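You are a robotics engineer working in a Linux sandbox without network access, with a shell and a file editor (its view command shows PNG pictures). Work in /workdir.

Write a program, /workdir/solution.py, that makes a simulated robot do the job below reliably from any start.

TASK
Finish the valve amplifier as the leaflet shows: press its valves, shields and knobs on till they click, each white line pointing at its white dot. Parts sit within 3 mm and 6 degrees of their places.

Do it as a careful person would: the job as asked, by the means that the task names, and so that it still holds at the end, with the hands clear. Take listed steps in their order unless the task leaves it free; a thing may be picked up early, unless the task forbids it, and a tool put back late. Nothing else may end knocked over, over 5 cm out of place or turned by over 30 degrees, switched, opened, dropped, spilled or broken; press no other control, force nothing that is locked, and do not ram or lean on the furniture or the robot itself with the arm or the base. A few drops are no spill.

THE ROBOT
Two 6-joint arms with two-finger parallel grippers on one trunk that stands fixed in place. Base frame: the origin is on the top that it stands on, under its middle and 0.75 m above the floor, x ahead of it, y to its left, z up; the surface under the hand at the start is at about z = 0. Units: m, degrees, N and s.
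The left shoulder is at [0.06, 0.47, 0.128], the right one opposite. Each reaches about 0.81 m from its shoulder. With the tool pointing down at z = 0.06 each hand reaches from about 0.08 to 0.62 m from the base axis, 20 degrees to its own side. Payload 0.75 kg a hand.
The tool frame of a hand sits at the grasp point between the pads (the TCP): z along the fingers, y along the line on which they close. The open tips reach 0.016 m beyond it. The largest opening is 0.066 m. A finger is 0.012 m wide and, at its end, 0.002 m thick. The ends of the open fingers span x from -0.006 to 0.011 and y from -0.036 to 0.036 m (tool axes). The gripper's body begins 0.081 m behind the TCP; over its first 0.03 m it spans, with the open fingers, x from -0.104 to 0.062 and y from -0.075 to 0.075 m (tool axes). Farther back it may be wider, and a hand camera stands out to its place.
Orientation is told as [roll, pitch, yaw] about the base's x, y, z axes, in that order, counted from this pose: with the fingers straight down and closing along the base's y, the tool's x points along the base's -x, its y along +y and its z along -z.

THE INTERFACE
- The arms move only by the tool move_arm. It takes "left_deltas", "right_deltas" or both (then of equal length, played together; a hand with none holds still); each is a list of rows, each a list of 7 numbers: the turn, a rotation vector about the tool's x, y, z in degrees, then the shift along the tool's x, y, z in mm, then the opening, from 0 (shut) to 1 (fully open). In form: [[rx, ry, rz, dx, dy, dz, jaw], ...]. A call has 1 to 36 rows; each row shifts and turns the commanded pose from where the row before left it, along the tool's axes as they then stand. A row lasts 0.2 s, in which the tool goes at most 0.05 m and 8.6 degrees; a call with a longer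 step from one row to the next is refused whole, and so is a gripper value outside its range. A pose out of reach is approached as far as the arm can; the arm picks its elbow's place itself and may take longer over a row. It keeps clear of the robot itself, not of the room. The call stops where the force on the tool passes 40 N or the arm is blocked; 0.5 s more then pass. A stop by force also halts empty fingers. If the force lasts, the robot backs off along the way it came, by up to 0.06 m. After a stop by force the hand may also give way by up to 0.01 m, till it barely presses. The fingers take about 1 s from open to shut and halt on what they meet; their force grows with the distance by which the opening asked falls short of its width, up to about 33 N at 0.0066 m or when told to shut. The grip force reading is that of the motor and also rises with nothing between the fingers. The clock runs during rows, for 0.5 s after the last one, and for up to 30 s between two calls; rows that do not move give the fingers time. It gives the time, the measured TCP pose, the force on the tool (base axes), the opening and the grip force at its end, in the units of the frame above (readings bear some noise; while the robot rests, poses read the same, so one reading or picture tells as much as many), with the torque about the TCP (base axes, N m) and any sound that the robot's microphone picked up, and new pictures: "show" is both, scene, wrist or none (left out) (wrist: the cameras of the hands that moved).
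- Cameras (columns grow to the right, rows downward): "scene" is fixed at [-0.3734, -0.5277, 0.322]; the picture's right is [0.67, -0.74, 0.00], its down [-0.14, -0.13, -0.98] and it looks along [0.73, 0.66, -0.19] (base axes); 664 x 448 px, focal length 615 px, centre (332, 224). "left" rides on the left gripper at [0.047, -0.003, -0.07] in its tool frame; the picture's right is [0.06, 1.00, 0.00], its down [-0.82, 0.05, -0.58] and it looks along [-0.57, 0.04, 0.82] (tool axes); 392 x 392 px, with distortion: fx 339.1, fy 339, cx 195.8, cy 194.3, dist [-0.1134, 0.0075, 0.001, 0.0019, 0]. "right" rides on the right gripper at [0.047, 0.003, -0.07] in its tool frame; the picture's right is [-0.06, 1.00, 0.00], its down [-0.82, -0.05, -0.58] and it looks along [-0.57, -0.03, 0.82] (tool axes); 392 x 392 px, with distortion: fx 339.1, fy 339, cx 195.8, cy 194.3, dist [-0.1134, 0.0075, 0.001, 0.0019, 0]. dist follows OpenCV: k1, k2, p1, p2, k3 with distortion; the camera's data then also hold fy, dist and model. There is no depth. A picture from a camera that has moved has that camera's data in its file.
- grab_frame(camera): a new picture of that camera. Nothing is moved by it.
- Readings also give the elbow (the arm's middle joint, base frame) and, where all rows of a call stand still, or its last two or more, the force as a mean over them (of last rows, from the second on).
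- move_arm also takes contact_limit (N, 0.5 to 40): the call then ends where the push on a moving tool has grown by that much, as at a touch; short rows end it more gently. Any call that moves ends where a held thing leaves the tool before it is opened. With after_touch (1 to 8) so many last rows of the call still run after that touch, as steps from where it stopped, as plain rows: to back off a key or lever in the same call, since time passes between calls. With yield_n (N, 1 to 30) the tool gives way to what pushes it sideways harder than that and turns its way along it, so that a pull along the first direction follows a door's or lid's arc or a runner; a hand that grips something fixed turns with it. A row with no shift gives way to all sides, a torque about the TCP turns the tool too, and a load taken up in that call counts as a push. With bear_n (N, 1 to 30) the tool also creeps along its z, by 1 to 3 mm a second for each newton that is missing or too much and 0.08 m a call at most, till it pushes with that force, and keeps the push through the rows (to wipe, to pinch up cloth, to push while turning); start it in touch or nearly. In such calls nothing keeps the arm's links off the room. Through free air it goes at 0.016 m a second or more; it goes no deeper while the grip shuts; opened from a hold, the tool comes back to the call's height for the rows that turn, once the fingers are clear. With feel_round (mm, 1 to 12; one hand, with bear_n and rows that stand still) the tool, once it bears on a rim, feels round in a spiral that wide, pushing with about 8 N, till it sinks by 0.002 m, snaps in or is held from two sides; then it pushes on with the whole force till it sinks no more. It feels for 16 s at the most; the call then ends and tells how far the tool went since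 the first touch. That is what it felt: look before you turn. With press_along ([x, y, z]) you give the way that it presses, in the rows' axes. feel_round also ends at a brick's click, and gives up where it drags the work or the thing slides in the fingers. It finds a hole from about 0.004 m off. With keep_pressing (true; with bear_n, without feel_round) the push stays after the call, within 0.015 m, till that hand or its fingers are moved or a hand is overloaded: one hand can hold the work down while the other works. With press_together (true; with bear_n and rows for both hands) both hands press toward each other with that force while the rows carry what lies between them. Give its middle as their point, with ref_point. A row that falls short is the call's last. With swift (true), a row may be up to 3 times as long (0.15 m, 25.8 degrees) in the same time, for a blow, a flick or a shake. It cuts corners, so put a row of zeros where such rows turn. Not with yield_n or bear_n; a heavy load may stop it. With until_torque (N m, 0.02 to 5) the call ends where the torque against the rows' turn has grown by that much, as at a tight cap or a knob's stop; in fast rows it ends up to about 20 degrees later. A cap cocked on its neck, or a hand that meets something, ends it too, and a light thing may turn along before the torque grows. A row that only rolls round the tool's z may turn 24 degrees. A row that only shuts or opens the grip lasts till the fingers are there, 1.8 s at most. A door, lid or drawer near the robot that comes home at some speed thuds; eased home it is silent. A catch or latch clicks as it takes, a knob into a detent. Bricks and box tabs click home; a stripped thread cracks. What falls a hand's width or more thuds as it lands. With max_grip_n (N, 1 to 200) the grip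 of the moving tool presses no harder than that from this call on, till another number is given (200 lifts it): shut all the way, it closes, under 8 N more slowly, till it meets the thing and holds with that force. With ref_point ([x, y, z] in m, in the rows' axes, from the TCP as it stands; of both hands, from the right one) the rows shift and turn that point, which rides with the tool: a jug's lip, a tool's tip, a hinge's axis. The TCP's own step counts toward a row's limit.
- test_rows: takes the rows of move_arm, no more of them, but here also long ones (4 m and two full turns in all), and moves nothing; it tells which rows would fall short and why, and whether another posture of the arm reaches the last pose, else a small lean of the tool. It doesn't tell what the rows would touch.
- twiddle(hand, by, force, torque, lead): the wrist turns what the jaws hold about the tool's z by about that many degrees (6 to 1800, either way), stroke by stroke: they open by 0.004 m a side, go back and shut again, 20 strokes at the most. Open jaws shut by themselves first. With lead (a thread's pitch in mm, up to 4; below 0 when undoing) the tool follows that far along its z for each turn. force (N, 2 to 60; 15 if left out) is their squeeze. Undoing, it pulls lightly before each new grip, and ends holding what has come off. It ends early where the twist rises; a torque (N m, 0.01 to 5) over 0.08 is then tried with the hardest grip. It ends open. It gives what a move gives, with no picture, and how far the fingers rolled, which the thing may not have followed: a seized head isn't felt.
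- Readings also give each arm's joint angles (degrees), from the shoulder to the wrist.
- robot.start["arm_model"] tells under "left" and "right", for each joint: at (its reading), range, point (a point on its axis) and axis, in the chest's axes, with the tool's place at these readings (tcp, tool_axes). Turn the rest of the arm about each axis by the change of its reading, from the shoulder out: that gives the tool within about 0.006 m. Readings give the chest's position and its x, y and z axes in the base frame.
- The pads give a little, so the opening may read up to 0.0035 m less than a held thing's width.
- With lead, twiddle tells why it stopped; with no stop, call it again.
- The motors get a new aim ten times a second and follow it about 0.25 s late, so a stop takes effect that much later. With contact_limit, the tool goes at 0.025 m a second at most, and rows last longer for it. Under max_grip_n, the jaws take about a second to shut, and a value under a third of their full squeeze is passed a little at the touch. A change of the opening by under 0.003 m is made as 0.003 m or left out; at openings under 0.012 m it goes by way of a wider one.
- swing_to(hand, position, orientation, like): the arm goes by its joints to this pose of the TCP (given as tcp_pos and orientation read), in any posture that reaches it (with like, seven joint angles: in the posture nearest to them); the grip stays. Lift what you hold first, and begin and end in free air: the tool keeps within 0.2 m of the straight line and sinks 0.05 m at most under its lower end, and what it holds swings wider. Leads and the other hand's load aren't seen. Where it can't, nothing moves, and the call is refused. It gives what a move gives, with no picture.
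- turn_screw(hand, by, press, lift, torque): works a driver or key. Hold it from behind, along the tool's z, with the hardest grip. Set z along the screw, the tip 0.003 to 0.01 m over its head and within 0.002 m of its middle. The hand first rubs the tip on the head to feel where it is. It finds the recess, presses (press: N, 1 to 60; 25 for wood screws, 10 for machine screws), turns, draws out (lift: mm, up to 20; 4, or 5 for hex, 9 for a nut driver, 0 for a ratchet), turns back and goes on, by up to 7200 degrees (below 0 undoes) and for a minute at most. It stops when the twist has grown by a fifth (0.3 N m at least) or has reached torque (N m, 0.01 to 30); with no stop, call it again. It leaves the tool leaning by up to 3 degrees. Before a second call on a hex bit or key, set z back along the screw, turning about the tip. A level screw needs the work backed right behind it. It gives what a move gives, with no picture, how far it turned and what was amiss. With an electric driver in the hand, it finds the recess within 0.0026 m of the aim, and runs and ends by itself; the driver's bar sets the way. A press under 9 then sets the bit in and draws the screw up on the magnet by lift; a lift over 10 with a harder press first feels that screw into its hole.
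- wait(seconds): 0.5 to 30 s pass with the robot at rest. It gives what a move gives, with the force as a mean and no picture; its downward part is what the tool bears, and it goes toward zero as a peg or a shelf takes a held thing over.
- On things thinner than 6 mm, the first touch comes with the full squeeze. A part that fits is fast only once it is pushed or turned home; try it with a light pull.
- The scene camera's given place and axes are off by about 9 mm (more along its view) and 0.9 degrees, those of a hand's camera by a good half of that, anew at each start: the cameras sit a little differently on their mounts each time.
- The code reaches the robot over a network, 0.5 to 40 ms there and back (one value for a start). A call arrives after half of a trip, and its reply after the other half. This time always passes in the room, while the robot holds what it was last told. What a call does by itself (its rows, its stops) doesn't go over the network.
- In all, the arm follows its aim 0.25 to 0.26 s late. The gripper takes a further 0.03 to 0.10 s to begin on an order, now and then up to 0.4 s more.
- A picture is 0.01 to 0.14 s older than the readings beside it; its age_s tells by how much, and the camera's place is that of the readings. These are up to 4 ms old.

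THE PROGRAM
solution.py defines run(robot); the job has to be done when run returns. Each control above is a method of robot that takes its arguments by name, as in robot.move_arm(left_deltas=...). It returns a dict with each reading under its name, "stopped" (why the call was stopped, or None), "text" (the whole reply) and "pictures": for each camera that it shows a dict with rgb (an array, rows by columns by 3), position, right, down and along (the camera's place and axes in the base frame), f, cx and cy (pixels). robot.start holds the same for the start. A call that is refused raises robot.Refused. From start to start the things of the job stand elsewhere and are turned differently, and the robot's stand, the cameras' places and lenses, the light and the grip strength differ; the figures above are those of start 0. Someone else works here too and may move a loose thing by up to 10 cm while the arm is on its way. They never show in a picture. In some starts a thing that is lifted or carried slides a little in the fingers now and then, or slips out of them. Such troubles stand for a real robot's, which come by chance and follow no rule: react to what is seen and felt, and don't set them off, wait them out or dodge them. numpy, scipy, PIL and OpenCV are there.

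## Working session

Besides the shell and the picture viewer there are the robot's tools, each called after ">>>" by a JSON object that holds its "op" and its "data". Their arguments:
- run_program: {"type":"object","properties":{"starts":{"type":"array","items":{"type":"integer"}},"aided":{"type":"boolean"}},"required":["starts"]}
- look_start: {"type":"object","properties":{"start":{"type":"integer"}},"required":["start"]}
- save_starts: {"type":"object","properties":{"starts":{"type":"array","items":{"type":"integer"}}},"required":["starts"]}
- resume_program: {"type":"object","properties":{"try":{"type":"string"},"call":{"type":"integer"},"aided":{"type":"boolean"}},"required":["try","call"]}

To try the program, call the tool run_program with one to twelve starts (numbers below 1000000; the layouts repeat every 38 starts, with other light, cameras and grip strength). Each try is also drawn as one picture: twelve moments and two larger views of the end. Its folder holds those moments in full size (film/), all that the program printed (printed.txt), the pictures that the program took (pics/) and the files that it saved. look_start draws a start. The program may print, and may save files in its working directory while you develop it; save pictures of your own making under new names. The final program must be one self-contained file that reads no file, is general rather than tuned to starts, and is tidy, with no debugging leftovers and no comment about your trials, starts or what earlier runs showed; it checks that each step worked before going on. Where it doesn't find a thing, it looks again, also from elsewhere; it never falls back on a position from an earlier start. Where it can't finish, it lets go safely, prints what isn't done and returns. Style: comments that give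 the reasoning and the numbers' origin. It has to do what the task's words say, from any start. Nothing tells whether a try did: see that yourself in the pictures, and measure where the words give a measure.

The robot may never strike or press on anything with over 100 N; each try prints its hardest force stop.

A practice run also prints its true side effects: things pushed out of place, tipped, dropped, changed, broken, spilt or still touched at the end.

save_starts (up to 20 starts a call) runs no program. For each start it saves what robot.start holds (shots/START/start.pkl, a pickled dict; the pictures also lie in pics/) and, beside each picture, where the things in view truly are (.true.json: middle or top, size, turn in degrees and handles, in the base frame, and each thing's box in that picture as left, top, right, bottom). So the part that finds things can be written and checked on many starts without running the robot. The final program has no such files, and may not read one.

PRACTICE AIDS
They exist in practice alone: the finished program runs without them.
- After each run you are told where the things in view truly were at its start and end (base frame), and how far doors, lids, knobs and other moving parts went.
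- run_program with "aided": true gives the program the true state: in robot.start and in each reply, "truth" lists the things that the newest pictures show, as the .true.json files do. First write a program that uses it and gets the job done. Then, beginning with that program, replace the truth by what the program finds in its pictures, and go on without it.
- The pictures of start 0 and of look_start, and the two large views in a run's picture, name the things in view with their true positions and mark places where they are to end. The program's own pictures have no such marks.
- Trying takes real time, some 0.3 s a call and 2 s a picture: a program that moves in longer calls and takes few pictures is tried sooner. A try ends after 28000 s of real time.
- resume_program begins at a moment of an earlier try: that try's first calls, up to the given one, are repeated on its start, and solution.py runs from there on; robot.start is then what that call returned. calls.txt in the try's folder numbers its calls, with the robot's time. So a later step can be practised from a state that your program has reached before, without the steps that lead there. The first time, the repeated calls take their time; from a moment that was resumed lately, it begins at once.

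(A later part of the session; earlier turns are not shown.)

```bash
cd /workdir && sed -n 1,340p src/f_job.py
```

```text
# --------------------------------------------------------------------------- the job

# The leaflet's steps. Of the two shields the inner one goes first, while it has room on one side.
STEPS = [(SHORT, 0), (SHORT, 1), (TALL, 2), (TALL, 3), (SHIELD, 1), (SHIELD, 0), (KNOB, 0), (KNOB, 1), (KNOB, 2)]
MOVES_FOR_A_STEP = 10
# A spigot or a shaft finds its hole from 1.5 mm off, so tries 2 mm apart leave no gap.
SEARCH = [0 * EX] + [heading(k * 60 * DEG) * 2 * MM for k in (0, 2, 4, 1, 3, 5)] + [
    heading(k * 30 * DEG) * 3.8 * MM for k in range(12)]
# How far behind its goal the tool may come to rest without having met anything.
SLACK = 3 * MM
# The joints' friction shows as up to 15 N; more than that is a touch.
FIRM_TOUCH = 17
# Push fits go home under 30 N at most; at 40 N the robot stops by itself.
PRESS_FORCES = (14, 18, 22, 26, 30, 33)
# The quality of a fit is about 0.25 where a part is, and under 0.05 where there is none.
LIKELY, CERTAIN = 0.07, 0.13
# A white line has a contrast of 0.5 to 1.2; a highlight, or a line in glare, has under 0.4.
LEGIBLE = 0.42


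class Job:
    def __init__(self, robot):
        self.driver = Driver(robot)
        self.arms = list(self.driver.arms.values())
        self.scene = Scene(self.arms)
        self.rng = np.random.default_rng(0)
        self.overview, self.worked_at, self.excused = [], np.zeros(3), 0
        # The arm at work, the part in its hand, that part's pose in the tool frame and a picture of it there.
        self.arm, self.part, self.held, self.sight = self.arms[0], None, None, None

    # ------------------------------------------------------------------ moving

    def obstacles(self, arm):
        other, = (other for other in self.arms if other is not arm)
        return self.scene.solids(self.part) + arm_solids(other, self.driver.joints(other))

    def balls(self, arm):
        if self.part is None:
            return hand_balls(arm.opening)
        skin = self.held @ self.part.kind.skin[::3]
        return hand_balls(arm.opening, np.c_[skin, np.zeros(len(skin))])

    def go(self, arm, q):
        """Moves through free air; False if it didn't get there. From a stop it goes back the way it came."""
        if not arm.in_step:
            self.driver.take_command(arm)
        route = find_route(self.obstacles(arm), arm, self.driver.joints(arm), q, self.balls(arm), self.rng)
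        for via in route or []:
            start = self.driver.joints(arm)
            try:
                self.driver.follow(arm, [via])
            except Stopped:
                self.check_hold()
                self.driver.follow(arm, [start])
                return False
        return bool(route)

    def use(self, arm):
        """The arms take turns, so the other one gets out of the way."""
        if arm is not self.arm:
            self.go(self.arm, PARKED)
            self.arm = arm

    def use_nearer(self, point):
        self.use(min(self.arms, key=lambda arm: np.linalg.norm(arm.shoulder - point) - 0.05 * (arm is self.arm)))

    def slide(self, tool):
        """Moves in a straight line."""
        start = self.driver.tool(self.arm)
        count = int(start.gap(tool)[0] / (12 * MM)) + 1
        self.driver.follow(self.arm, [self.arm.solve(start.toward(tool, (k + 1) / count)) for k in range(count)])

    def sink(self, tool, steering):
        """Moves down to a pose, and gives how far the tool stays behind. Where friction holds it back it comes
        on when more is asked; where it doesn't, it has met something. Friction also makes a sinking arm stray
        sideways. The shift `steering` makes up for both, and is improved in place while the way is free."""
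        out, lead, behind = way_out(tool), 0, np.inf
        while True:
            self.slide(tool.shifted(steering - out * lead))
            before, behind = behind, (self.driver.tool(self.arm).p - tool.p) @ out
            if behind < SLACK:
                break
            if before - behind < 1.2 * MM or self.driver.force(self.arm) @ out > FIRM_TOUCH:
                return behind
            lead += 3 * MM
        tip = self.held @ (-UP * self.part.kind.length / 2) if self.part else np.zeros(3)
        steering -= 0.7 * (self.driver.tool(self.arm) @ tip - tool @ tip) + out * lead
        steering.clip(np.array([-4, -4, -6]) * MM, np.array([4, 4, 1]) * MM, out=steering)
        return behind

    def clear_of(self, tool, least, balls):
        """The lowest pose on the way out of a tool pose in which the hand is in free air."""
        solids, best = self.obstacles(self.arm), (-np.inf, tool)
        for rise in least + np.arange(0, 90, 10) * MM:
            pose = tool.shifted(way_out(tool) * rise)
            q = self.arm.reach(pose)
            if q is None:
                break
            best = max(best, (min(arm_room(solids, self.arm, q, balls), 14 * MM), pose), key=lambda option: option[0])
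        return best[1]

    def approach(self, tool, least):
        above = self.clear_of(tool, least, self.balls(self.arm))
        if above is tool or not self.go(self.arm, self.arm.solve(above)):
            raise Setback("there is no way there")

    def reach_for(self, arm, tool, opening):
        self.use(arm)
        self.driver.set_opening(arm, opening)
        self.approach(tool, 30 * MM)

    def withdraw(self, least=20 * MM):
        """An empty hand rises till its fingers could also shut."""
        balls = np.vstack([self.balls(self.arm)] + [hand_balls(0)] * (self.part is None))
        self.slide(self.clear_of(self.driver.tool(self.arm), least, balls))

    # ------------------------------------------------------------------ looking

    def evidences(self, views):
        return [Evidence(view, self.scene.boxes()) for view in views]

    def others(self, part):
        return [other for other in self.scene.parts if other is not part]

    def view_of(self, target, distances, slants, merit):
        """Takes a picture from the best viewpoint that the arm can get to, if there is any."""
        arm = self.arm
        options = viewpoints(self.obstacles(arm), arm, self.driver.joints(arm), target, distances, slants, merit, self.rng)
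        for _, q in zip(range(6), options):
            if self.go(arm, q):
                if arm.opening < FULL_OPENING:
                    self.driver.set_opening(arm, FULL_OPENING)
                return self.driver.look(arm)
        return None

    def views_of(self, target, count, distances=(0.28, 0.34)):
        """Pictures from above and from sides as different as may be."""
        views = []

        def novelty(directions, _):
            sides = [unit(view.camera.p - target) for view in views]
            return np.min([np.linalg.norm(directions - side, axis=1) for side in sides], 0) if views else 4 * directions[:, 2]

        for _ in range(count):
            views += filter(None, [self.view_of(target, distances, (0, 35), novelty)])
        return views

    def find_amp(self, places):
        """Looks down on one place after another."""
        for x, y in places:
            self.use_nearer([x, y, 0])
            for view in self.views_of(np.array([x, y, DECK]), 1):
                amp = search_amp(view)
                if amp:
                    return flat_pose(*amp.p[:2], yaw_of(amp))
        raise Missing("the amplifier is not to be seen")

    def calibrate_arms(self):
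        """Each arm looks at the amplifier from postures as different as may be."""
        amp = self.find_amp([(0.3, 0.05), (0.3, 0.2), (0.3, -0.1), (0.38, 0.1), (0.22, 0), (0.3, -0.25), (0.3, 0.35)] * 2)
        sightings = []
        for arm in sorted(self.arms, key=lambda arm: arm is not self.arm):
            self.use(arm)
            tried = []

            def novelty(directions, postures):
                changes = [np.linalg.norm((postures - q) * [2, 2, 1.5, 1, 1.3, 0.6], axis=1) for q in tried]
                return np.min(changes, 0) if tried else directions[:, 2]

            for _ in range(16):
                view = self.view_of(amp @ AMID_MARKS, (0.17, 0.3), (0, 38), novelty)
                if not view:
                    continue
                tried.append(view.q)
                seen, marks, _ = track_amp(view, amp, 20 * MM)
                if len(marks) < 12:
                    seen, marks, _ = track_amp(view, search_amp(view) or amp, 3 * MM)
                if len(marks) >= 12:
                    sightings.append((view, view.camera.inv() @ seen))
                    amp, misses = calibrate(self.arms, amp, sightings)
                    if sum(view.arm is arm and miss < 1.5 * MM for (view, _), miss in zip(sightings, misses)) >= 9:
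                        break
        self.scene.amp = amp

    def sight_amp(self, near, count):
        """The amplifier's pose as the mean of some views; None if they don't show it near the given pose."""
        tracked = [track_amp(view, near, 3 * MM) for view in self.views_of(near @ AMID_MARKS, count, (0.22, 0.3))]
        steps = [np.r_[UP * wrapped(yaw_of(amp) - yaw_of(near)), (amp @ (UP * DECK) - near.p)[:2], 0]
                 for amp, marks, _ in tracked if len(marks) >= 10]
        return near.nudged(np.mean(steps, 0)) if steps else None

    def follow_amp(self):
        """The amplifier is light and may have been shifted, along with what is fitted on it."""
        old = self.scene.amp
        amp = self.sight_amp(old, 1)
        self.note("amp", amp and amp.gap(old))
        if amp and np.dot(amp.gap(old), (1, 0.08)) < 2 * MM:
            return
        if not amp:
            evidences = [Evidence(view, []) for view in self.views_of(old @ AMID_MARKS, 4)]
            amp = find_flat(AMPLIFIER, evidences, old.p[:2] - 0.11, old.p[:2] + 0.11, yaw_of(old) + np.array([-0.7, 0.7]), self.rng)
        amp = amp and self.sight_amp(amp, 4)
        if not amp:
            raise Setback("the amplifier is not to be seen")
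        self.scene.amp = amp
        for part in self.scene.fitted():
            part.pose = goal_place(amp, *part.fitted).pose

    def follow_board(self):
        """Each valve that goes into the foam or out of it drags the board by a few millimetres."""
        old = self.scene.valve_board
        self.use_nearer(old.p)
        views = self.views_of(old @ (UP * FOAM_TOP), 4, (0.22, 0.27))
        self.scene.valve_board = None
        board = find_flat(VALVE_BOARD, self.evidences(views), old.p[:2] - 30 * MM, old.p[:2] + 30 * MM,
                          yaw_of(old) + np.array([-0.3, 0.3]), self.rng)
        self.scene.valve_board = board or old
        if not board:
            raise Missing("the valves' board is not where it was")

    def survey(self):
        """Finds the boards, the leaflet and the parts that are still loose. The valves belong on the left,
        the other parts on the right."""
        scene, rng, y, views = self.scene, self.rng, self.scene.amp.p[1], {}
        for arm in sorted(self.arms, key=lambda arm: arm is not self.arm):
            self.use(arm)
            views[arm.side] = [view for x, out in ((0.2, 0.17), (0.4, 0.17), (0.42, 0.35), (0.2, 0.35))
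                               for view in self.views_of(np.array([x, y + np.sign(arm.shoulder[1]) * out, 20 * MM]), 4)]
        left, right = views["left"], views["right"]
        self.overview = left + right
        scene.leaflet = scene.leaflet or find_flat(LEAFLET, self.evidences(left[4:8] + right[4:8]),
                                                   (0.48, y - 0.22), (0.68, y + 0.22), (-2, -1.15), rng)
        scene.valve_board = scene.knob_board = None
        scene.valve_board = find_flat(VALVE_BOARD, self.evidences(left[:8]), (0.12, y + 0.1), (0.48, y + 0.4), (0, np.pi), rng)
        scene.knob_board = find_flat(KNOB_BOARD, self.evidences(right[:8]), (0.12, y - 0.4), (0.48, y - 0.1), (0, np.pi), rng)
        scene.parts = scene.fitted()
        scene.fence()
        self.gather(VALVES, left, (0.08, y + 0.05, 0), (0.54, y + 0.45, 8 * MM))
        self.gather((SHIELD, KNOB), right, (0.08, y - 0.42, 0), (0.54, y - 0.05, 8 * MM))
        for kind in scene.missing():
            self.search(kind, np.array([0.3, y + (0.18 if kind in VALVES else -0.18), 0]))

    def gather(self, kinds, views, low, high):
        """Adds what the views show of missing parts; faint ones have to pass a closer look."""
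        known = len(self.scene.parts)
        if set(kinds) & set(self.scene.missing()):
            find_parts(kinds, self.evidences(views), self.scene, low, high, self.rng)
        self.scene.fence()
        for part in self.scene.parts[known:]:
            if part.quality < CERTAIN:
                self.examine(part)

    def search(self, kind, near):
        """Looks closely at one patch of the table after another for a part that the survey didn't show.
        It may also have fallen on the foam or the amplifier."""
        patches = [np.array([x, self.scene.amp.p[1] + y, 0]) for x in (0.17, 0.31, 0.45) for y in np.arange(-3, 4) * 0.15]
        for patch in sorted(patches, key=lambda patch: np.linalg.norm(patch - near)):
            if kind in self.scene.missing():
                self.use_nearer(patch)
                views = self.views_of(patch + UP * 30 * MM, 6, (0.21, 0.27))
                self.gather([kind], views, patch - [0.11, 0.11, 0], patch + [0.11, 0.11, DECK])

    def bare(self, points):
        """Whether the table at these points has its usual colour in most views, so that nothing lies there."""
        votes = np.zeros((2, len(points)))
        for view in self.overview:
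            uv = view.project(points)
            tint = np.log(sample(view.rgb, uv) + 20.0) - np.log(np.median(view.rgb[::8, ::8], (0, 1)) + 20)
            plain = np.linalg.norm(tint - tint.mean(-1, keepdims=True), axis=-1) < 0.25
            votes += view.inside(uv) * np.array([plain, ~plain])
        return np.all(votes[0] > votes[1])

    def examine(self, part):
        """Close views tell just how a part lies, which end is its top and where its white line is.
        If they don't show it, it is struck from the scene."""
        others = self.others(part)
        screens = self.scene.boxes() + [other.solid() for other in others]
        axis, start = part.pose.R[:, 2], self.rng.uniform(0, 7)
        if part.upright():
            wishes = [heading(start + k * 90 * DEG) + UP for k in (0, 1, 2, 3, 0.5, 1.5, 2.5, 3.5)]
        else:
            ends, across = unit(axis - axis * UP), unit(np.cross(axis, UP))
            wishes = [ends + UP * 0.6, across + UP * 2, -ends + UP * 0.6, -across + UP * 2] * 2
        self.use_nearer(part.pose.p)
        evidences, part.quality = [], 0
        for count, wish in enumerate(wishes, 1):
            def merit(directions, _):
                sight = room(screens, part.pose.p + np.arange(20, 140, 10)[:, None, None] * MM * directions, 8 * MM)
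                return 3 * directions @ unit(wish) + 100 * np.minimum(sight.min(0) - 8 * MM, 0)

            evidences += self.evidences(filter(None, [self.view_of(part.pose.p, (0.15, 0.22), (10, 62), merit)]))
            if count >= 4 and len(evidences) >= 2:
                if refit(part, evidences, others, self.rng) and part.quality > CERTAIN or part.quality < LIKELY / 2:
                    break
        if part.quality < LIKELY or not part.rests(self.scene):
            self.scene.parts.remove(part)
        return part in self.scene.parts

    def line_miss(self, knob):
        """By how much a knob's line is turned from where it should be. Views in which glare hides it hardly count."""
        others, found = self.others(knob), [(0, 0.3)]
        for evidence in self.evidences(self.views_of(knob.pose.p, 3, (0.15, 0.19))):
            found.append(line_turn(KNOB, aligned(KNOB, knob.pose, evidence, 1.5 * MM, others)[0], evidence, others))
        self.note("knob", found)
        angles, contrasts = np.transpose(found)
        return np.average(angles, weights=contrasts ** 6)

    # ------------------------------------------------------------------ handling

    def grasp(self, part, grip):
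        """Lowers the open fingers round a part and shuts them."""
        driver, arm, tool = self.driver, self.arm, part.pose @ grip_poses(grip)
        out, steering = way_out(tool), np.zeros(3)
        driver.settle(arm, tool.shifted(out * ((driver.tool(arm).p - tool.p) @ out)), 1 * MM, 2)
        for height in np.array([27, 21, 15, 10, 6, 2]) * MM:
            if self.sink(tool.shifted(out * height), steering) > SLACK:
                arm.barred.append(arm.solve(tool))
                raise Setback(f"the fingers met something beside a {part.kind.name}")
        driver.settle(arm, tool, 0.8 * MM, 3)
        driver.set_opening(arm, 0)
        width, opening = grip_spans(part.kind, grip)
        # The pads give, so the opening reads up to 3.5 mm less than the part's width.
        if abs(driver.width(arm) + 1.5 * MM - width) > 4 * MM:
            driver.set_opening(arm, opening)
            raise Setback(f"the fingers missed a {part.kind.name}")
        # They also draw the part into their middle.
        held = driver.tool(arm).inv() @ part.pose
        self.part, self.held = part, Pose(axes_from(held.R[:, 2] * [1, 0, 1], held.R[:, 0]), held.p * [1, 0, 1])
        self.sight = Evidence(driver.look(arm), [])

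    def take(self, arm, part, grip):
        """Picks a part up, after a last look to see that it is still there."""
        kind, pose = part.kind, part.pose
        self.reach_for(arm, pose @ grip_poses(grip), grip_spans(kind, grip)[1])
        quality = aligned(kind, pose, *self.evidences([self.driver.look(arm)]), 1.5 * MM, self.others(part))[1]
        self.note("pre", quality)
        if quality < LIKELY:
            if not self.examine(part):
```

```bash
cd /workdir && sed -n 341,670p src/f_job.py
```

```text
                raise Missing(f"a {kind.name} is not where it was")
            if part.pose.gap(pose)[0] > 2 * MM:
                raise Setback(f"a {kind.name} has been moved")
            part.pose = pose
            self.reach_for(arm, pose @ grip_poses(grip), grip_spans(kind, grip)[1])
        self.grasp(part, grip)
        self.withdraw(25 * MM)

    def check_hold(self):
        if self.part and self.driver.width(self.arm) < 2 * MM:
            name, self.part = self.part.kind.name, None
            raise Missing(f"a {name} has slipped out")

    def watch(self, with_line):
        """Looks at the part in the hand and follows it if it has slid or, as its white line tells, rolled.
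        True if that comes to more than 1.5 mm or 3 degrees."""
        kind, before = self.part.kind, self.held
        evidence = Evidence(self.driver.look(self.arm), [])
        self.check_hold()
        slide = slide_between(kind, self.held, self.sight, evidence, self.rng)
        if slide:
            self.held, self.sight = slide @ self.held, evidence
            self.note("slid", before)
        if with_line:
            angle, contrast = line_turn(kind, evidence.view.tool @ self.held, evidence)
            self.note("line", evidence.view, angle, contrast)
            if contrast > LEGIBLE:
                self.held = self.held @ Pose(turn(UP * angle))
        return np.dot(self.held.gap(before), (1, 0.03)) > 1.5 * MM

    def aim(self, place, spans, least):
        """The held part's pose at a place, with the roll that suits the hand best."""
        costs, clearance = place.costs([self.arm], self.scene.solids(self.part), place.rolled() @ self.held.inv(), spans)
        roll = np.argmin(costs[0] + place.onward)
        if clearance[roll] < least:
            raise Setback(f"a {self.part.kind.name} has slid so that the hand has no room")
        return place.rolled()[roll]

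    def straighten(self, goal, spans, least):
        """Turns a part that has entered its place till its white line points at the dot."""
        for _ in range(4):
            self.watch(True)
            at = self.driver.tool(self.arm) @ self.held
            miss = wrapped(yaw_of(self.aim(goal, spans, least)) - yaw_of(at))
            if abs(miss) < 1.2 * DEG:
                return
            self.slide(at.nudged(np.r_[UP * miss, 0, 0, 0]) @ self.held.inv())

    def lower(self, pose, entry):
        """Lowers the part into or onto something, to just short of its seat. Where it stays behind it has met
        a rim, and is tried anew a little to one side."""
        def tool(height, offset):
            return pose.shifted(UP * height + offset) @ self.held.inv()

        # A shield that is over its valve has little play, and would lever the valve out.
        sleeve = entry > 20 * MM
        height, snaps, steering = entry + 2 * MM, self.driver.snaps, np.zeros(3)
        for offset in np.array(SEARCH[:7] * 2) * 0.6 if sleeve else SEARCH:
            # A run-up in free air teaches the steering.
            self.slide(tool(height + 12 * MM, offset))
            for ahead in (8, 4, 0):
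                self.sink(tool(height + ahead * MM, offset), steering)
            while True:
                aim = max(height - 7 * MM, 2 * MM)
                height = aim + self.sink(tool(aim, offset), steering.copy())
                self.note("low", aim, height, offset)
                self.check_hold()
                # A rim stops a part 9 mm or more above its seat; below that it is in, and only sticks.
                if height < (7.5 if aim < 4.5 * MM else 5.5) * MM or self.driver.snaps > snaps:
                    return
                if height > aim + SLACK:
                    break
            height = height + 2 * MM if sleeve else max(height, entry) + 2 * MM
        raise Setback(f"a {self.part.kind.name} doesn't go in")

    def lean(self, tool, force):
        """Commands the tool as far beyond a pose as it takes to push straight down there."""
        arm, q = self.arm, self.arm.solve(tool)
        self.driver.play(arm, [q + arm.sag(q) + arm.trim + arm.wind_up(q, np.r_[-UP * force, 0, 0, 0])] * 4)

    def relax(self):
        self.lean(self.driver.tool(self.arm), 0)

    def press(self, tool):
        """Pushes down ever harder till there is a click, or till the fingers slide. The soft arm would wander
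        off under the load, so it is steered back over the given pose."""
        snaps, aim, heights = self.driver.snaps, tool.p, []
        for force in PRESS_FORCES:
            here = self.driver.tool(self.arm).p
            heights.append(here[2])
            if self.driver.snaps > snaps or heights[:2][-1] - here[2] > 4 * MM:
                break
            aim = np.r_[(aim + 0.6 * (tool.p - here))[:2], here[2]]
            self.lean(Pose(tool.R, aim), force)
            self.note("press", force)
        # Let go under load, the arm would jump.
        self.relax()

    def push_home(self, part):
        """Presses a part in its place with the fingertips; on a shield they stand on either side of its hole.
        Gives how much higher than expected its top has turned out to be."""
        opening = (23 if part.kind is SHIELD else 4) * MM
        grips = np.array([(part.kind.length / 2, FINGER[-1, 0], pitch * DEG, roll, 0)
                          for pitch in (0, -12, 12, -24, 24) for roll in ROLLS])
        arm, grip = best_grip(self.arms, self.scene.solids(part), part, grips, opening)
        tool = part.pose @ grip_poses(grip)
        self.reach_for(arm, tool, opening)
        self.driver.settle(arm, tool.shifted(UP * 9 * MM))
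        self.slide(tool.shifted(UP * 2 * MM))
        self.press(tool)
        height = self.driver.tool(arm).p[2] - tool.p[2]
        self.withdraw()
        return height

    def put(self, place, spans, least):
        """Puts the held part down, or fits it. `least` is the room that the hand has to have there."""
        driver, arm = self.driver, self.arm
        snaps, pops = driver.snaps, driver.pops
        # A shield is too smooth to be pressed while it is held; it gets a push from above later.
        pressed = place.final and self.part.kind is not SHIELD
        for _ in range(3):
            self.check_hold()
            pose = self.aim(place, spans, least)
            self.approach(pose @ self.held.inv(), place.entry + 14 * MM)
            if not self.watch(pressed):
                break
        if place.entry:
            self.lower(pose, place.entry)
        else:
            self.slide(pose.shifted(UP * 12 * MM) @ self.held.inv())
            driver.settle(arm, pose.shifted(UP * 5 * MM) @ self.held.inv())
            self.slide(pose.shifted(UP * -1.5 * MM) @ self.held.inv())
        self.relax()
        if driver.pops > pops:
            raise Setback("a fitted part has popped out")
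        # A valve can't be turned once it has clicked, so its line is set first.
        if pressed and driver.snaps == snaps:
            self.straighten(place, spans, least)
        if pressed and driver.snaps == snaps:
            self.press(driver.tool(arm))
        self.release(pose, spans[1])

    def release(self, pose, opening):
        self.part.pose, self.part.lined, self.part = pose, False, None
        self.driver.set_opening(self.arm, opening)
        self.withdraw()

    def put_back(self):
        """After a setback, the part in the hand goes back to where it was taken from. Failing that, it is let
        down where it is. One that has clicked stays, since pulling on it would lift the amplifier."""
        part, spans = self.part, self.driver.width(self.arm) + np.array([1, 9]) * MM
        if part.fitted:
            self.relax()
            self.release(part.pose, spans[1])
            return
        plugged = part.upright() and (part.kind in VALVES or part.pose.p[2] > DECK)
        try:
            self.withdraw(25 * MM)
            self.put(Place(part.pose, plugged * goal_place(self.scene.amp, part.kind, 0).entry), spans, -6 * MM)
        except Setback:
            self.check_hold()
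        while self.part:
            tool = self.driver.tool(self.arm)
            lowest = (tool @ self.held @ part.kind.skin)[:, 2].min()
            if lowest < 0 or self.sink(tool.shifted(UP * -8 * MM), np.zeros(3)) > SLACK:
                self.relax()
                self.release(self.driver.tool(self.arm) @ self.held, spans[1])

    def set_knob(self, knob):
        """A knob has some 10 degrees of play on its shaft, so its line is checked from above and set right."""
        goal = goal_place(self.scene.amp, *knob.fitted)
        for _ in range(3):
            knob.pose = goal.pose
            miss = self.line_miss(knob)
            knob.lined = abs(miss) < 3.5 * DEG
            if knob.lined:
                return
            grips, holding = grip_grid(KNOB)
            holding = holding + unseen_cost(KNOB, grips, self.arm.mount())
            arm, grip = best_grip(self.arms, self.scene.solids(knob), knob, grips, grip_spans(KNOB, grips), holding)
            knob.pose, spans = goal.pose @ Pose(turn(UP * miss)), grip_spans(KNOB, grip)
            self.reach_for(arm, knob.pose @ grip_poses(grip), spans[1])
            self.grasp(knob, grip)
            self.straighten(goal, spans, -2 * MM)
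            self.relax()
            self.release(goal.pose, spans[1])
        print("Not certain: a knob's line may be off its dot.")
        knob.lined = True

    # ------------------------------------------------------------------ deciding

    def plan(self, part, goal):
        """Stops are weighed only if the way without them is poor."""
        scene, stops = self.scene, []
        for level in range(3):
            if level == 1 and part.kind not in VALVES:
                stops = level_places(scene, part, True, self.bare, self.rng)
            elif level == 1 and scene.valve_board:
                self.follow_board()
                stops = free_holes(scene, part)
            elif level == 2:
                stops += level_places(scene, part, False, self.bare, self.rng)
            plan = plan_move(self.arms, scene.solids(part), part, goal, stops, self.rng)
            if plan.cost < 5.5 + level * 4:
                break
        return plan

    def choose(self, kind, goal):
        """The first move toward a goal, for the first part that proves easy to get at. One that lies on the
        amplifier has to be cleared from there in any case."""
        loose, plans = sorted(self.scene.loose(kind), key=lambda part: -part.pose.R[2, 2]), []
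        if not loose:
            raise Missing(f"no {kind.name} is to be seen")
        for part in [part for part in loose if self.scene.on_amp(part)] or loose:
            if not self.examine(part):
                raise Missing(f"a {kind.name} is not where it was")
            plans.append(self.plan(part, goal))
            self.note("plan", plans[-1])
            if plans[-1].room > 2 * MM:
                break
        return min(plans, key=lambda plan: plan.cost)

    def advance(self, step):
        """Makes one move toward a step: the one that fits its part, or one that puts it down handier."""
        driver, kind, goal = self.driver, step[0], goal_place(self.scene.amp, *step)
        plan = self.choose(kind, goal)
        if plan.room < -4 * MM:
            raise Setback(f"the hand can't get at a {kind.name}")
        part, final = plan.part, plan.place.final
        self.take(plan.arm, part, plan.grip)
        snaps, self.worked_at = driver.snaps, plan.place.pose.p
        try:
            self.put(plan.place, grip_spans(kind, plan.grip), min(plan.room - 2 * MM, 1 * MM))
            if final and driver.snaps == snaps:
                height = self.push_home(part)
                if abs(height) > 3 * MM and driver.snaps == snaps:
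                    part.pose = part.pose.shifted(UP * height)
                    raise Setback(f"a {kind.name} doesn't go home")
                part.fitted = step
        finally:
            if final and driver.snaps > snaps:
                part.fitted, part.pose = step, goal.pose

    def unheard(self):
        """How many of the parts that count as fitted have not been heard to click home and stay."""
        return len(self.scene.fitted()) - (self.driver.snaps - self.driver.pops) - self.excused

    def mend(self):
        """Presses the parts near the last place of work till all clicks are accounted for."""
        for part in sorted(self.scene.fitted(), key=lambda part: np.linalg.norm(part.pose.p - self.worked_at))[:5]:
            if self.unheard() > 0:
                self.push_home(part)
        if self.unheard() > 0:
            print("Not certain: a part is in its place, but was not heard to click.")
        self.excused += self.unheard()

    def take_stock(self):
        """Brings the scene up to date and makes sure of what has been fitted."""
        if self.scene.amp:
            self.follow_amp()
        else:
            self.calibrate_arms()
        if not self.overview:
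            self.survey()
        self.mend()
        for part in self.scene.fitted():
            if part.kind is KNOB and not part.lined:
                self.set_knob(part)

    def recover(self):
        """Empties the hand and brings it into free air."""
        self.check_hold()
        if self.part:
            self.put_back()
        else:
            self.withdraw()
        for part in self.scene.parts:
            part.lined = False

    def to_do(self):
        return [step for step in STEPS if step not in [part.fitted for part in self.scene.parts]]

    def note(self, *things):  # DEV
        pass  # DEV

    def work(self):
        """Makes moves till all is fitted. After a setback it recovers, and surveys anew if something is missing."""
        moves, shaken = Counter(), False
        for arm in self.arms:
            self.go(arm, PARKED)
        while moves[len(self.to_do())] < MOVES_FOR_A_STEP:
            moves[len(self.to_do())] += 1
            try:
                if shaken:
                    self.recover()
                    shaken = False
                self.take_stock()
                if not self.to_do():
                    break
                self.advance(self.to_do()[0])
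            except Setback as setback:
                print(f"Setback: {setback}.")
                self.note("SETBACK", setback)
                shaken = True
                if isinstance(setback, Missing):
                    self.overview = []

    def finish(self):
        """Leaves the hands empty and clear, and tells what isn't done."""
        for _ in range(3):
            try:
                self.recover()
                if self.go(self.arm, PARKED):
                    break
            except Setback as setback:
                print(f"Setback: {setback}.")
        for kind, index in self.to_do():
            print(f"Not done: the {kind.name} in place {index + 1}, counted from the GAIN side.")


def run(robot):
    job = Job(robot)
    try:
        job.work()
    finally:
        job.finish()
```

```bash
cd /workdir && cat src/c_world.py; cat x_dev.py; cat ed.py; cat mk.sh
```

```text
# --------------------------------------------------------------------------- the things on the table

def outside_by(*excess):
    """The signed distance to a box, from how far a point exceeds it along each axis."""
    return np.sqrt(sum(np.maximum(over, 0) ** 2 for over in excess)) + np.minimum(np.max(excess, 0), 0)


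class Box:
    """A box between two corners, given in mm in some frame."""

    def __init__(self, frame, low, high):
        self.pose, self.half = frame @ Pose(p=np.add(low, high) / 2 * MM), np.subtract(high, low) / 2 * MM

    def distance(self, points):
        return outside_by(*np.moveaxis(np.abs(self.pose.local(points)) - self.half, -1, 0))

    def depth(self, origin, rays):
        """How far along each ray the box is met; infinite where it is missed."""
        ends = [(side * self.half - self.pose.local(origin)) / (rays @ self.pose.R + 1e-12) for side in (-1, 1)]
        near, far = np.minimum(*ends).max(-1), np.maximum(*ends).min(-1)
        return np.where((near < far) & (near > 0), near, np.inf)


class Stack:
    """Cylinders (from height, to height, radius), given in mm, round the z axis of some frame."""

    def __init__(self, frame, cylinders):
        self.pose, self.cylinders = frame, np.array(cylinders) * MM

    def distance(self, points):
        x, y, z = np.moveaxis(self.pose.local(points), -1, 0)
        out = np.sqrt(x * x + y * y)
        return np.min([outside_by(out - r, np.maximum(low - z, z - high)) for low, high, r in self.cylinders], axis=0)


class Scene:
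    """What is known to stand on the table. Until the survey has shown better, everything low and
    everything far ahead counts as taken."""

    def __init__(self, arms):
        # The trunk and the arms' feet, as large as test_rows shows them to be.
        self.robot = [Stack(Pose(), [(0, 600, 80)])]
        self.robot += [Stack(flat_pose(*arm.shoulder[:2], 0), [(0, 85, 122), (0, 160, 70)]) for arm in arms]
        self.clutter = [Box(Pose(), (-900, -900, 0), (900, 900, 125)), Box(Pose(), (460, -900, 0), (900, 900, 300))]
        self.amp = self.valve_board = self.knob_board = self.leaflet = None
        self.parts = []

    def boxes(self):
        """The amplifier's case and transformers, and the two boards."""
        boxes = []
        if self.amp:
            boxes += [Box(self.amp, (-100, -90, 0), (100, 90, 50))]
            boxes += [Box(self.amp, (x - 5.5, -92, 0), (x + 5.5, 92, 52)) for x in (-105.5, 105.5)]
            boxes += [Box(self.amp, (x - 33, 42, 0), (x + 33, 83, 102)) for x in (-52, 52)]
        if self.valve_board:
            boxes += [Box(self.valve_board, (-62.5, -72.5, 0), (62.5, 72.5, 8)),
                      Box(self.valve_board, (-56, -65.5, 0), (56, 65.5, 23))]
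        if self.knob_board:
            boxes += [Box(self.knob_board, (-65, -80, 0), (65, 80, 8))]
        if self.leaflet:
            boxes += [Box(self.leaflet @ Pose(turn(EX * -30 * DEG), (0, -98 * MM, 0)), (-210, 0, 0), (210, 150, 306))]
        return boxes

    def posts(self):
        """The amplifier's sockets and shafts."""
        places = [(xy, 15.5) for xy in SOCKETS] + [(xy, 3) for xy in SHAFTS] if self.amp else []
        return [Stack(self.amp @ flat_pose(*xy, 0), [(50, 64.5, radius)]) for xy, radius in places]

    def missing(self):
        return [kind for kind in (*VALVES, SHIELD, KNOB) if sum(part.kind is kind for part in self.parts) < kind.wanted]

    def loose(self, kind):
        return [part for part in self.parts if part.kind is kind and not part.fitted]

    def fitted(self):
        return [part for part in self.parts if part.fitted]

    def on_amp(self, part):
        return np.all(np.abs(self.amp.local(part.pose.p)[:2]) < [111 * MM, 92 * MM])

    def fence(self):
        """Beyond the surveyed part of the table, other things count as standing everywhere."""
        self.clutter = [Box(Pose(), (640, -900, 0), (900, 900, 900))]
        for sign in (1, -1):
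            edge = max([sign * self.amp.p[1] + 0.46] + [sign * part.pose.p[1] + 0.07 for part in self.parts]) / MM
            near, far = sorted([sign * edge, sign * 1000])
            self.clutter += [Box(Pose(), (-900, near, 0), (900, far, 80)), Box(Pose(), (430, near, 0), (900, far, 300))]

    def solids(self, without=None):
        parts = [part.solid() for part in self.parts if part is not without]
        return self.robot + self.clutter + self.boxes() + self.posts() + parts


def room(solids, points, ample=60 * MM):
    """The distance of each point from the table and from the nearest solid, true up to what is ample."""
    middle = points.reshape(-1, 3).mean(0)
    reach = np.linalg.norm(points - middle, axis=-1).max() + ample
    least = points[..., 2]
    for solid in solids:
        if solid.distance(middle) < reach:
            least = np.minimum(least, solid.distance(points))
    return least


# --------------------------------------------------------------------------- keeping clear

# A finger's cross-section as the other hand's camera shows it, in mm and tool axes: z, least and
# greatest x, and how far its inner and outer faces lie outside half the opening.
FINGER = np.array([(-70, -21, 19, 6.5, 28), (-48, -28, 28, 5, 28), (-38, -25, 21, 4.5, 26.5),
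                   (-20, -18, 16, 3, 18.5), (0, -9, 12, 1, 9), (16, -3, 8, 0, 2.5)]) * MM
# Balls (x, y, z, radius) round the rail, the two cameras and the wrist.
HAND_BALLS = np.array([(x, y, -87, 20) for x in (-10, 12) for y in range(-60, 61, 20)]
                      + [(47, 0, -80, 16), (-48, 0, -116, 30), (-74, 0, -118, 32), (-98, 0, -112, 32),
                         (-8, 0, -128, 42), (-8, 0, -164, 46), (-8, 0, -200, 46)]) * MM
LINK_RADIUS = 42 * MM
TRANSIT_ROOM = 15 * MM


def finger_skin():
    """Points on the finger that lies toward +y, at no opening; denser toward the tip."""
    points = []
    for z in np.array([16, 13, 9, 4, -2, -9, -17, -26, -37, -48, -60]) * MM:
        least, most, inner, outer = (np.interp(z, FINGER[:, 0], column) for column in FINGER[:, 1:].T)
        points += [(x, y, z) for x in np.linspace(least, most, 3 + int((most - least) / (11 * MM)))
                   for y in (inner, outer)]
        points += [(x, (inner + outer) / 2, z) for x in (least, most) if z < 0]
    return np.array(points)


FINGER_SKIN = finger_skin()


def fingers(opening):
    one = FINGER_SKIN + EY * opening / 2
    return np.vstack([one, one * [1, -1, 1]])


def hand_balls(opening, load=np.zeros((0, 4))):
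    """The whole hand with its load as balls in the tool frame; the fingers' have no radius."""
    return np.vstack([np.c_[fingers(opening), np.zeros(2 * len(FINGER_SKIN))], HAND_BALLS, load])


def along(a, b, count):
    return a + np.linspace(0, 1, count)[:, None] * (b - a)


def own_room(arm, q, tools):
    """The room between the hand's body and the upper arm, for arrays of postures and their tool poses."""
    points = placed(tools, HAND_BALLS[:, :3]) - arm.shoulder
    link = (arm.elbow(q) - arm.shoulder)[..., None, :]
    share = np.clip(np.sum(points * link, -1, keepdims=True) / (UPPER_ARM @ UPPER_ARM), 0, 1)
    return (np.linalg.norm(points - share * link, axis=-1) - HAND_BALLS[:, 3]).min(-1) - LINK_RADIUS - 8 * MM


def arm_room(solids, arm, q, balls):
    """The least room that the hand and forearm have in a posture, also from the arm's own links."""
    elbow, wrist, tool = arm.links(q, arm.errors)
    forearm, front = along(elbow, wrist, 7), HAND_BALLS[:-3]
    own = np.linalg.norm((tool @ front[:, :3])[:, None] - forearm[:-1], axis=-1).min(1) - front[:, 3] - 0.6 * LINK_RADIUS
    points, radii = np.vstack([tool @ balls[:, :3], forearm]), np.r_[balls[:, 3], [LINK_RADIUS] * 7]
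    return min((room(solids, points) - radii).min(), own.min(), own_room(arm, q, tool))


def arm_solids(arm, q):
    """An arm as the other one has to avoid it."""
    elbow, wrist, tool = arm.links(q, arm.errors)
    links = [Stack(Pose(axes_from(b - a, EX), a), [(-45, 345, 45)]) for a, b in ((arm.shoulder, elbow), (elbow, wrist))]
    return links + [Box(tool, (-45, -62, -80), (65, 62, 18)), Box(tool, (-130, -80, -245), (65, 80, -65))]


def find_route(solids, arm, start, goal, balls, rng):
    """Postures that lead from one to another in free air: straight if that is clear, else by way of
    raised ones. None if there is no such way."""
    ends = [arm_room(solids, arm, q, balls) for q in (start, goal)]
    tips = [arm.tool(q).p for q in (start, goal)]

    def clear(a, b):
        for q in along(a, b, 2 + int(np.abs(b - a).max() / (3 * DEG)))[1:]:
            # Near an end that is itself close to something, the room needed grows with the distance gone.
            gone = np.linalg.norm(arm.tool(q).p - tips, axis=1)
            if arm_room(solids, arm, q, balls) < min(TRANSIT_ROOM, *(ends + 0.1 * gone - 2 * MM)):
                return False
        return True

    def raised(q, spread):
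        """The hand rises as it is, or the whole arm does from the shoulder."""
        if rng.random() < 0.5:
            return arm.solve(arm.tool(q).nudged(np.r_[rng.normal(0, 8 * spread, 3), rng.normal([0, 0, 2 * spread], spread)]))
        return np.clip(q + rng.normal([0, -8 * spread, 0, 0, 0, 0], 3 * spread), *(JOINT_RANGE + [DEG, -DEG]).T)

    if clear(start, goal):
        return [goal]
    for attempt in range(400):
        spread = 15 * MM + 0.15 * MM * attempt
        vias = [raised(q, spread) for q in ([(start + goal) / 2], [start, goal], [start], [goal])[attempt % 4]]
        if all(arm.reach(arm.tool(q)) is not None for q in vias):
            if all(clear(a, b) for a, b in zip([start] + vias, vias + [goal])):
                return vias + [goal]
    return None


def viewpoints(solids, arm, start, target, distances, slants, merit, rng):
    """Yields postures that show a target from the given range of distances and of angles off the
    vertical, best first by merit(directions to the eye, postures) less the joints' travel."""
    slant = rng.uniform(*slants, (2500, 1)) * DEG
    directions = np.sin(slant) * heading(rng.uniform(0, 7, len(slant))) + np.cos(slant) * UP
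    eyes = target + directions * rng.uniform(*distances, slant.shape)
    postures = arm.solve(aimed(arm, eyes, target, rng.uniform(0, 7, len(slant))))
    usable = (range_left(postures) > 3 * DEG) & (np.abs(postures[:, 3]) < 115 * DEG)
    postures, directions = postures[usable], directions[usable]
    balls = hand_balls(FULL_OPENING)
    for q in postures[np.argsort(0.06 * np.abs(postures - start).max(1) - merit(directions, postures))]:
        if arm_room(solids, arm, q, balls) > TRANSIT_ROOM:
            yield q


import sys,pickle,time,traceback,resource
np.set_printoptions(precision=2,suppress=True,linewidth=200)
NAMES={'short valve':'short valve','tall valve':'tall valve','shield':'valve shield','knob':'pointer knob'}
class Dev(Job):
    def __init__(s,robot):
        super().__init__(robot);s.V=[];s.L=[];s.T={};s.G=None;s.tag='cal';s.t0=time.process_time();s.truth=[];s.acc=[];s.nset=0
        look=s.driver.look
        def mylook(arm):
            v=look(arm);v.n=len(s.V);s.truth=s.driver.reply.get('truth',[])
            for t in s.truth:
                if t['name']=='valve amplifier': s.T['amp']=t
                if t['name'] in('valve amplifier','valve board','knob board','amplifier leaflet'):
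                    u=s.U.setdefault(t['name'],t)
                    if np.linalg.norm(np.subtract(u['centre'],t['centre']))>.0025 or abs(u['yaw']-t['yaw'])>1.5: s.P('  MOVED',t['name'],np.subtract(t['centre'],u['centre'])/MM,t['yaw']-u['yaw']);s.U[t['name']]=t
            s.V.append(dict(side=v.arm.side,q=v.q,width=v.width,tag=s.tag,t=s.driver.reply['clock'],truth=[t for t in s.truth if t['name'] in NAMES.values() or 'board' in t['name'] or t['name']=='valve amplifier'],part=s.part and s.part.kind.name,held=s.part and (s.held.R,s.held.p),
                 parts=[(p.kind.name,p.pose.R,p.pose.p) for p in s.scene.parts],
                 pic=dict(jpg=cv2.imencode('.jpg',v.rgb,[1,97,cv2.IMWRITE_JPEG_SAMPLING_FACTOR,cv2.IMWRITE_JPEG_SAMPLING_FACTOR_444])[1],f=v.focal[0],fy=v.focal[1],cx=v.centre[0],cy=v.centre[1],dist=v.dist)))
            return v
        s.driver.look=mylook;s.M=[];follow=s.driver.follow;s.f=open('log.txt','w')
        def myfollow(arm,path,**o):
            q0=s.driver.joints(arm);t0=s.driver.reply['clock'];ok=False
            try: follow(arm,path,**o);ok=True
            finally: s.M.append(dict(side=arm.side,q0=q0,path=np.array(path),trim=arm.trim.copy(),q1=s.driver.joints(arm),ok=ok,t0=t0,t1=s.driver.reply['clock'],who=sys._getframe(1).f_code.co_name,who2=sys._getframe(2).f_code.co_name,F=s.load(arm),held=s.part is not None,w=s.driver.width(arm)))
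        s.driver.follow=myfollow;send=s.driver.send;receive=s.driver.receive
        def mysend(arm,*a,**o):
            try: send(arm,*a,**o)
            except Stopped as e:
                s.P('  STOP',[f.name for f in traceback.extract_stack()[-7:-1] if f.name not in('follow','myfollow','play')],str(e)[:110],(s.driver.joints(arm)/DEG).round(),arm.in_step);raise
        s.driver.send=mysend
        def myreceive(r):
            receive(r);h=r.get('heard')
            if h:
                s.acc.append('<%s>'%h)
                if str(h)!='snap': s.P('  HEARD',h)
        s.driver.receive=myreceive;s.U={}
    def load(s,arm): return np.array(s.driver.reply.get(arm.side+'_mean force',s.driver.reply[arm.side+'_ft_force']))
    def P(s,*a): print('%4.0f %3d'%(s.driver.reply['clock'],len(s.V)),*a,flush=True,file=s.f)
    def cmp(s,kind,pose,line=True):
        T=[t for t in s.truth if t['name']==NAMES[kind.name]]
        if not T or s.G is None: return ''
        t=min(T,key=lambda t:np.linalg.norm(s.G@np.array(t['centre'])-pose.p));o='e%.1f,%.1f,%.1f t%.0f/%d'%(*((pose.p-s.G@np.array(t['centre']))/MM),np.arccos(pose.R[2,2].clip(-1,1))/DEG,t['tilt'])
        if line and t['tilt']<15 and kind is not SHIELD: o+=' y%.1f'%(wrapped(yaw_of(pose)-yaw_of(s.G)-(t['yaw']-(135 if kind is KNOB else 90))*DEG)/DEG)
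        return o
    def hl(s,tag):
        s.tag=tag;v=s.driver.look(s.arm);return '[%s w%.1f %s]'%(tag,v.width/MM,s.cmp(s.part.kind,v.tool@s.held))
    def calibrate_arms(s):
        super().calibrate_arms();t=s.T.get('amp');s.P('cal',s.scene.amp.p,'cpu %.0f'%(time.process_time()-s.t0))
        if t: s.G=s.scene.amp@flat_pose(*t['centre'][:2],t['yaw']*DEG).inv()
    def survey(s):
        s.tag='survey';super().survey();sc=s.scene;s.P('survey',[int(bool(x)) for x in(sc.leaflet,sc.valve_board,sc.knob_board)],' '.join('%s%.0f:%.2f'%(p.kind.name[:3],np.arccos(p.pose.R[2,2].clip(-1,1))/DEG,p.quality) for p in sc.parts if not p.fitted),'MISSING' if sc.missing() else '','cpu %.0f'%(time.process_time()-s.t0))
    def search(s,*a):
        s.tag='search';s.P('search');super().search(*a);s.P('searched',[k.name for k in s.scene.missing()])
    def examine(s,part):
        tag=s.tag;s.tag='examine';n=len(s.V);r=super().examine(part);s.tag=tag
        s.P('examine',part.kind.name,(part.pose.p/MM).round(),'n',len(s.V)-n,'q%.2f f%.0f'%(part.quality,getattr(part,'margin',0)),'l%.2f'%part.line[1] if getattr(part,'line',None) else '',s.cmp(part.kind,part.pose),'' if r else 'GONE');return r
    def press(s,tool):
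        super().press(tool);s.acc.append('d%s'%((s.driver.tool(s.arm).p-tool.p)/MM).round(1))
        if s.part: s.acc.append(s.hl('pressed'))
    def push_home(s,part):
        s.acc=[];h=np.nan
        try: h=super().push_home(part);return h
        finally: s.tag='pushed';s.driver.look(s.arm);s.P('   push',part.kind.name,s.arm.side,' '.join(s.acc),'h%.1f'%(h/MM),s.cmp(part.kind,part.pose));s.acc=[]
    def grasp(s,*a):
        s.tag='closed';super().grasp(*a);s.acc.append('[closed w%.1f %s]'%(s.sight.view.width/MM,s.cmp(s.part.kind,s.sight.view.tool@s.held)))
    def take(s,*a):
        s.tag='pre';s.acc=[]
        try: super().take(*a)
        finally: s.P('  ',' '.join(s.acc))
    def watch(s,line):
        s.tag='line' if line else 'hover';r=super().watch(line)
        if not line: s.acc.append('[hover %s]'%s.cmp(s.part.kind,s.driver.tool(s.arm)@s.held,False))
        return r
    def follow_amp(s):
        s.tag='amp';a=s.scene.amp;super().follow_amp()
        if a is not s.scene.amp: s.P('AMP SHIFT',np.array(a.gap(s.scene.amp))/[MM,DEG])
    def follow_board(s):
        s.tag='board';a=s.scene.valve_board;super().follow_board();b=s.scene.valve_board;t=[t for t in s.truth if t['name']=='valve board']
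        s.P('board',(b.p-a.p)[:2]/MM,'e',(b.p-s.G@np.array(t[0]['centre']))[:2]/MM if t and s.G else '')
    def line_miss(s,k):
        s.tag='knob';s.acc=[];m=super().line_miss(k);s.P('knob miss %.1f'%(m/DEG),*s.acc,s.cmp(KNOB,k.pose));s.acc=[];return m
    def release(s,*a):
        if s.tag!='pressed': s.acc.append(s.hl('down'))
        super().release(*a)
    def put(s,place,*a):
        part=s.part;s.acc=[];s.tag='put';n=s.driver.snaps
        try: super().put(place,*a)
        finally: s.P('  ',' '.join(s.acc));s.acc=[]
        s.tag='after';s.driver.look(s.arm);s.P('  put',s.cmp(part.kind,part.pose,place.final),'CLICKED' if s.driver.snaps>n else '')
    def note(s,w,*a):
        if w=='plan':
            p=a[0];g=p.grip
            s.P('plan',p.part.kind.name,'NONE' if g is None else '%s c%.1f r%.1f h%.0f b%.0f p%.0f roll%.0f g%.1f > %s %s'%(p.arm.side,p.cost,p.room/MM,(g[0]+p.part.kind.length/2)/MM,g[1]/MM,g[2]/DEG,g[3]/DEG,g[4]/MM,'GOAL' if p.place.final else 'UP' if p.place.pose.R[2,2]>.9 else 'LIE',(p.place.pose.p/MM).round()),'cpu %.0f'%(time.process_time()-s.t0))
        elif w=='pre': s.acc.append('pre%.2f'%a[0])
        elif w=='low': s.acc.append('%.0f:%.1f'%(a[0]/MM,a[1]/MM))
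        elif w=='press': s.acc.append('F%d:%.0f'%(a[0],s.load(s.arm)[2]))
        elif w=='line': s.acc.append('[L%.1f c%.2f %s]'%(a[1]/DEG,a[2],s.cmp(s.part.kind,a[0].tool@s.held)))
        elif w=='slid': s.acc.append('SLID%s,%.0f'%(((s.held.p-a[0].p)/MM).round(1),s.held.gap(a[0])[1]/DEG))
        elif w=='knob': s.acc+=['%.1f/%.2f'%(x/DEG,c) for x,c in a[0][1:]]
        elif w=='amp': s.P('amp',np.array(a[0])/[MM,DEG] if a[0] else 'UNSEEN')
        else:
            s.P(w,*a);s.nset+=1
            if s.nset>7 or s.driver.reply['clock']>5500: raise RuntimeError('too many setbacks')
    def dump(s):
        sc=s.scene;f=lambda p:p and (p.R,p.p)
        pickle.dump(dict(arms={a.side:dict(a.__dict__,command=None,nominal_mount=f(a.nominal_mount)) for a in s.arms},amp=f(sc.amp),G=f(s.G),V=s.V,M=s.M,flats=[f(p) for p in(sc.valve_board,sc.knob_board,sc.leaflet)]),open('log.pkl','wb'))
def run(robot):
    j=Dev(robot)
    try: j.work()
    except Exception: j.P(traceback.format_exc()[-700:])
    j.finish();j.P('END',len(j.to_do()));j.dump();print('END fitted',len(j.scene.fitted()),'cpu %.0f'%(time.process_time()-j.t0),'MB',resource.getrusage(0).ru_maxrss//1024)
def sub(f,a,b,n=1):
    f='/workdir/src/'+[x for x in __import__('os').listdir('/workdir/src') if x.startswith(f)][0] if len(f)==1 else f
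    s=open(f).read();assert s.count(a)>=1,(f,a);assert n==0 or s.count(a)==1,('many',f,a);open(f,'w').write(s.replace(a,b))
def cut(f,a,b,new):
    f='/workdir/src/'+[x for x in __import__('os').listdir('/workdir/src') if x.startswith(f)][0] if len(f)==1 else f
    s=open(f).read();i=s.index(a);j=s.index(b,i+1) if b else len(s);open(f,'w').write(s[:i]+new+s[j:])
cat src/*.py x_dev.py > solution.py; python3 -c "import solution"
```

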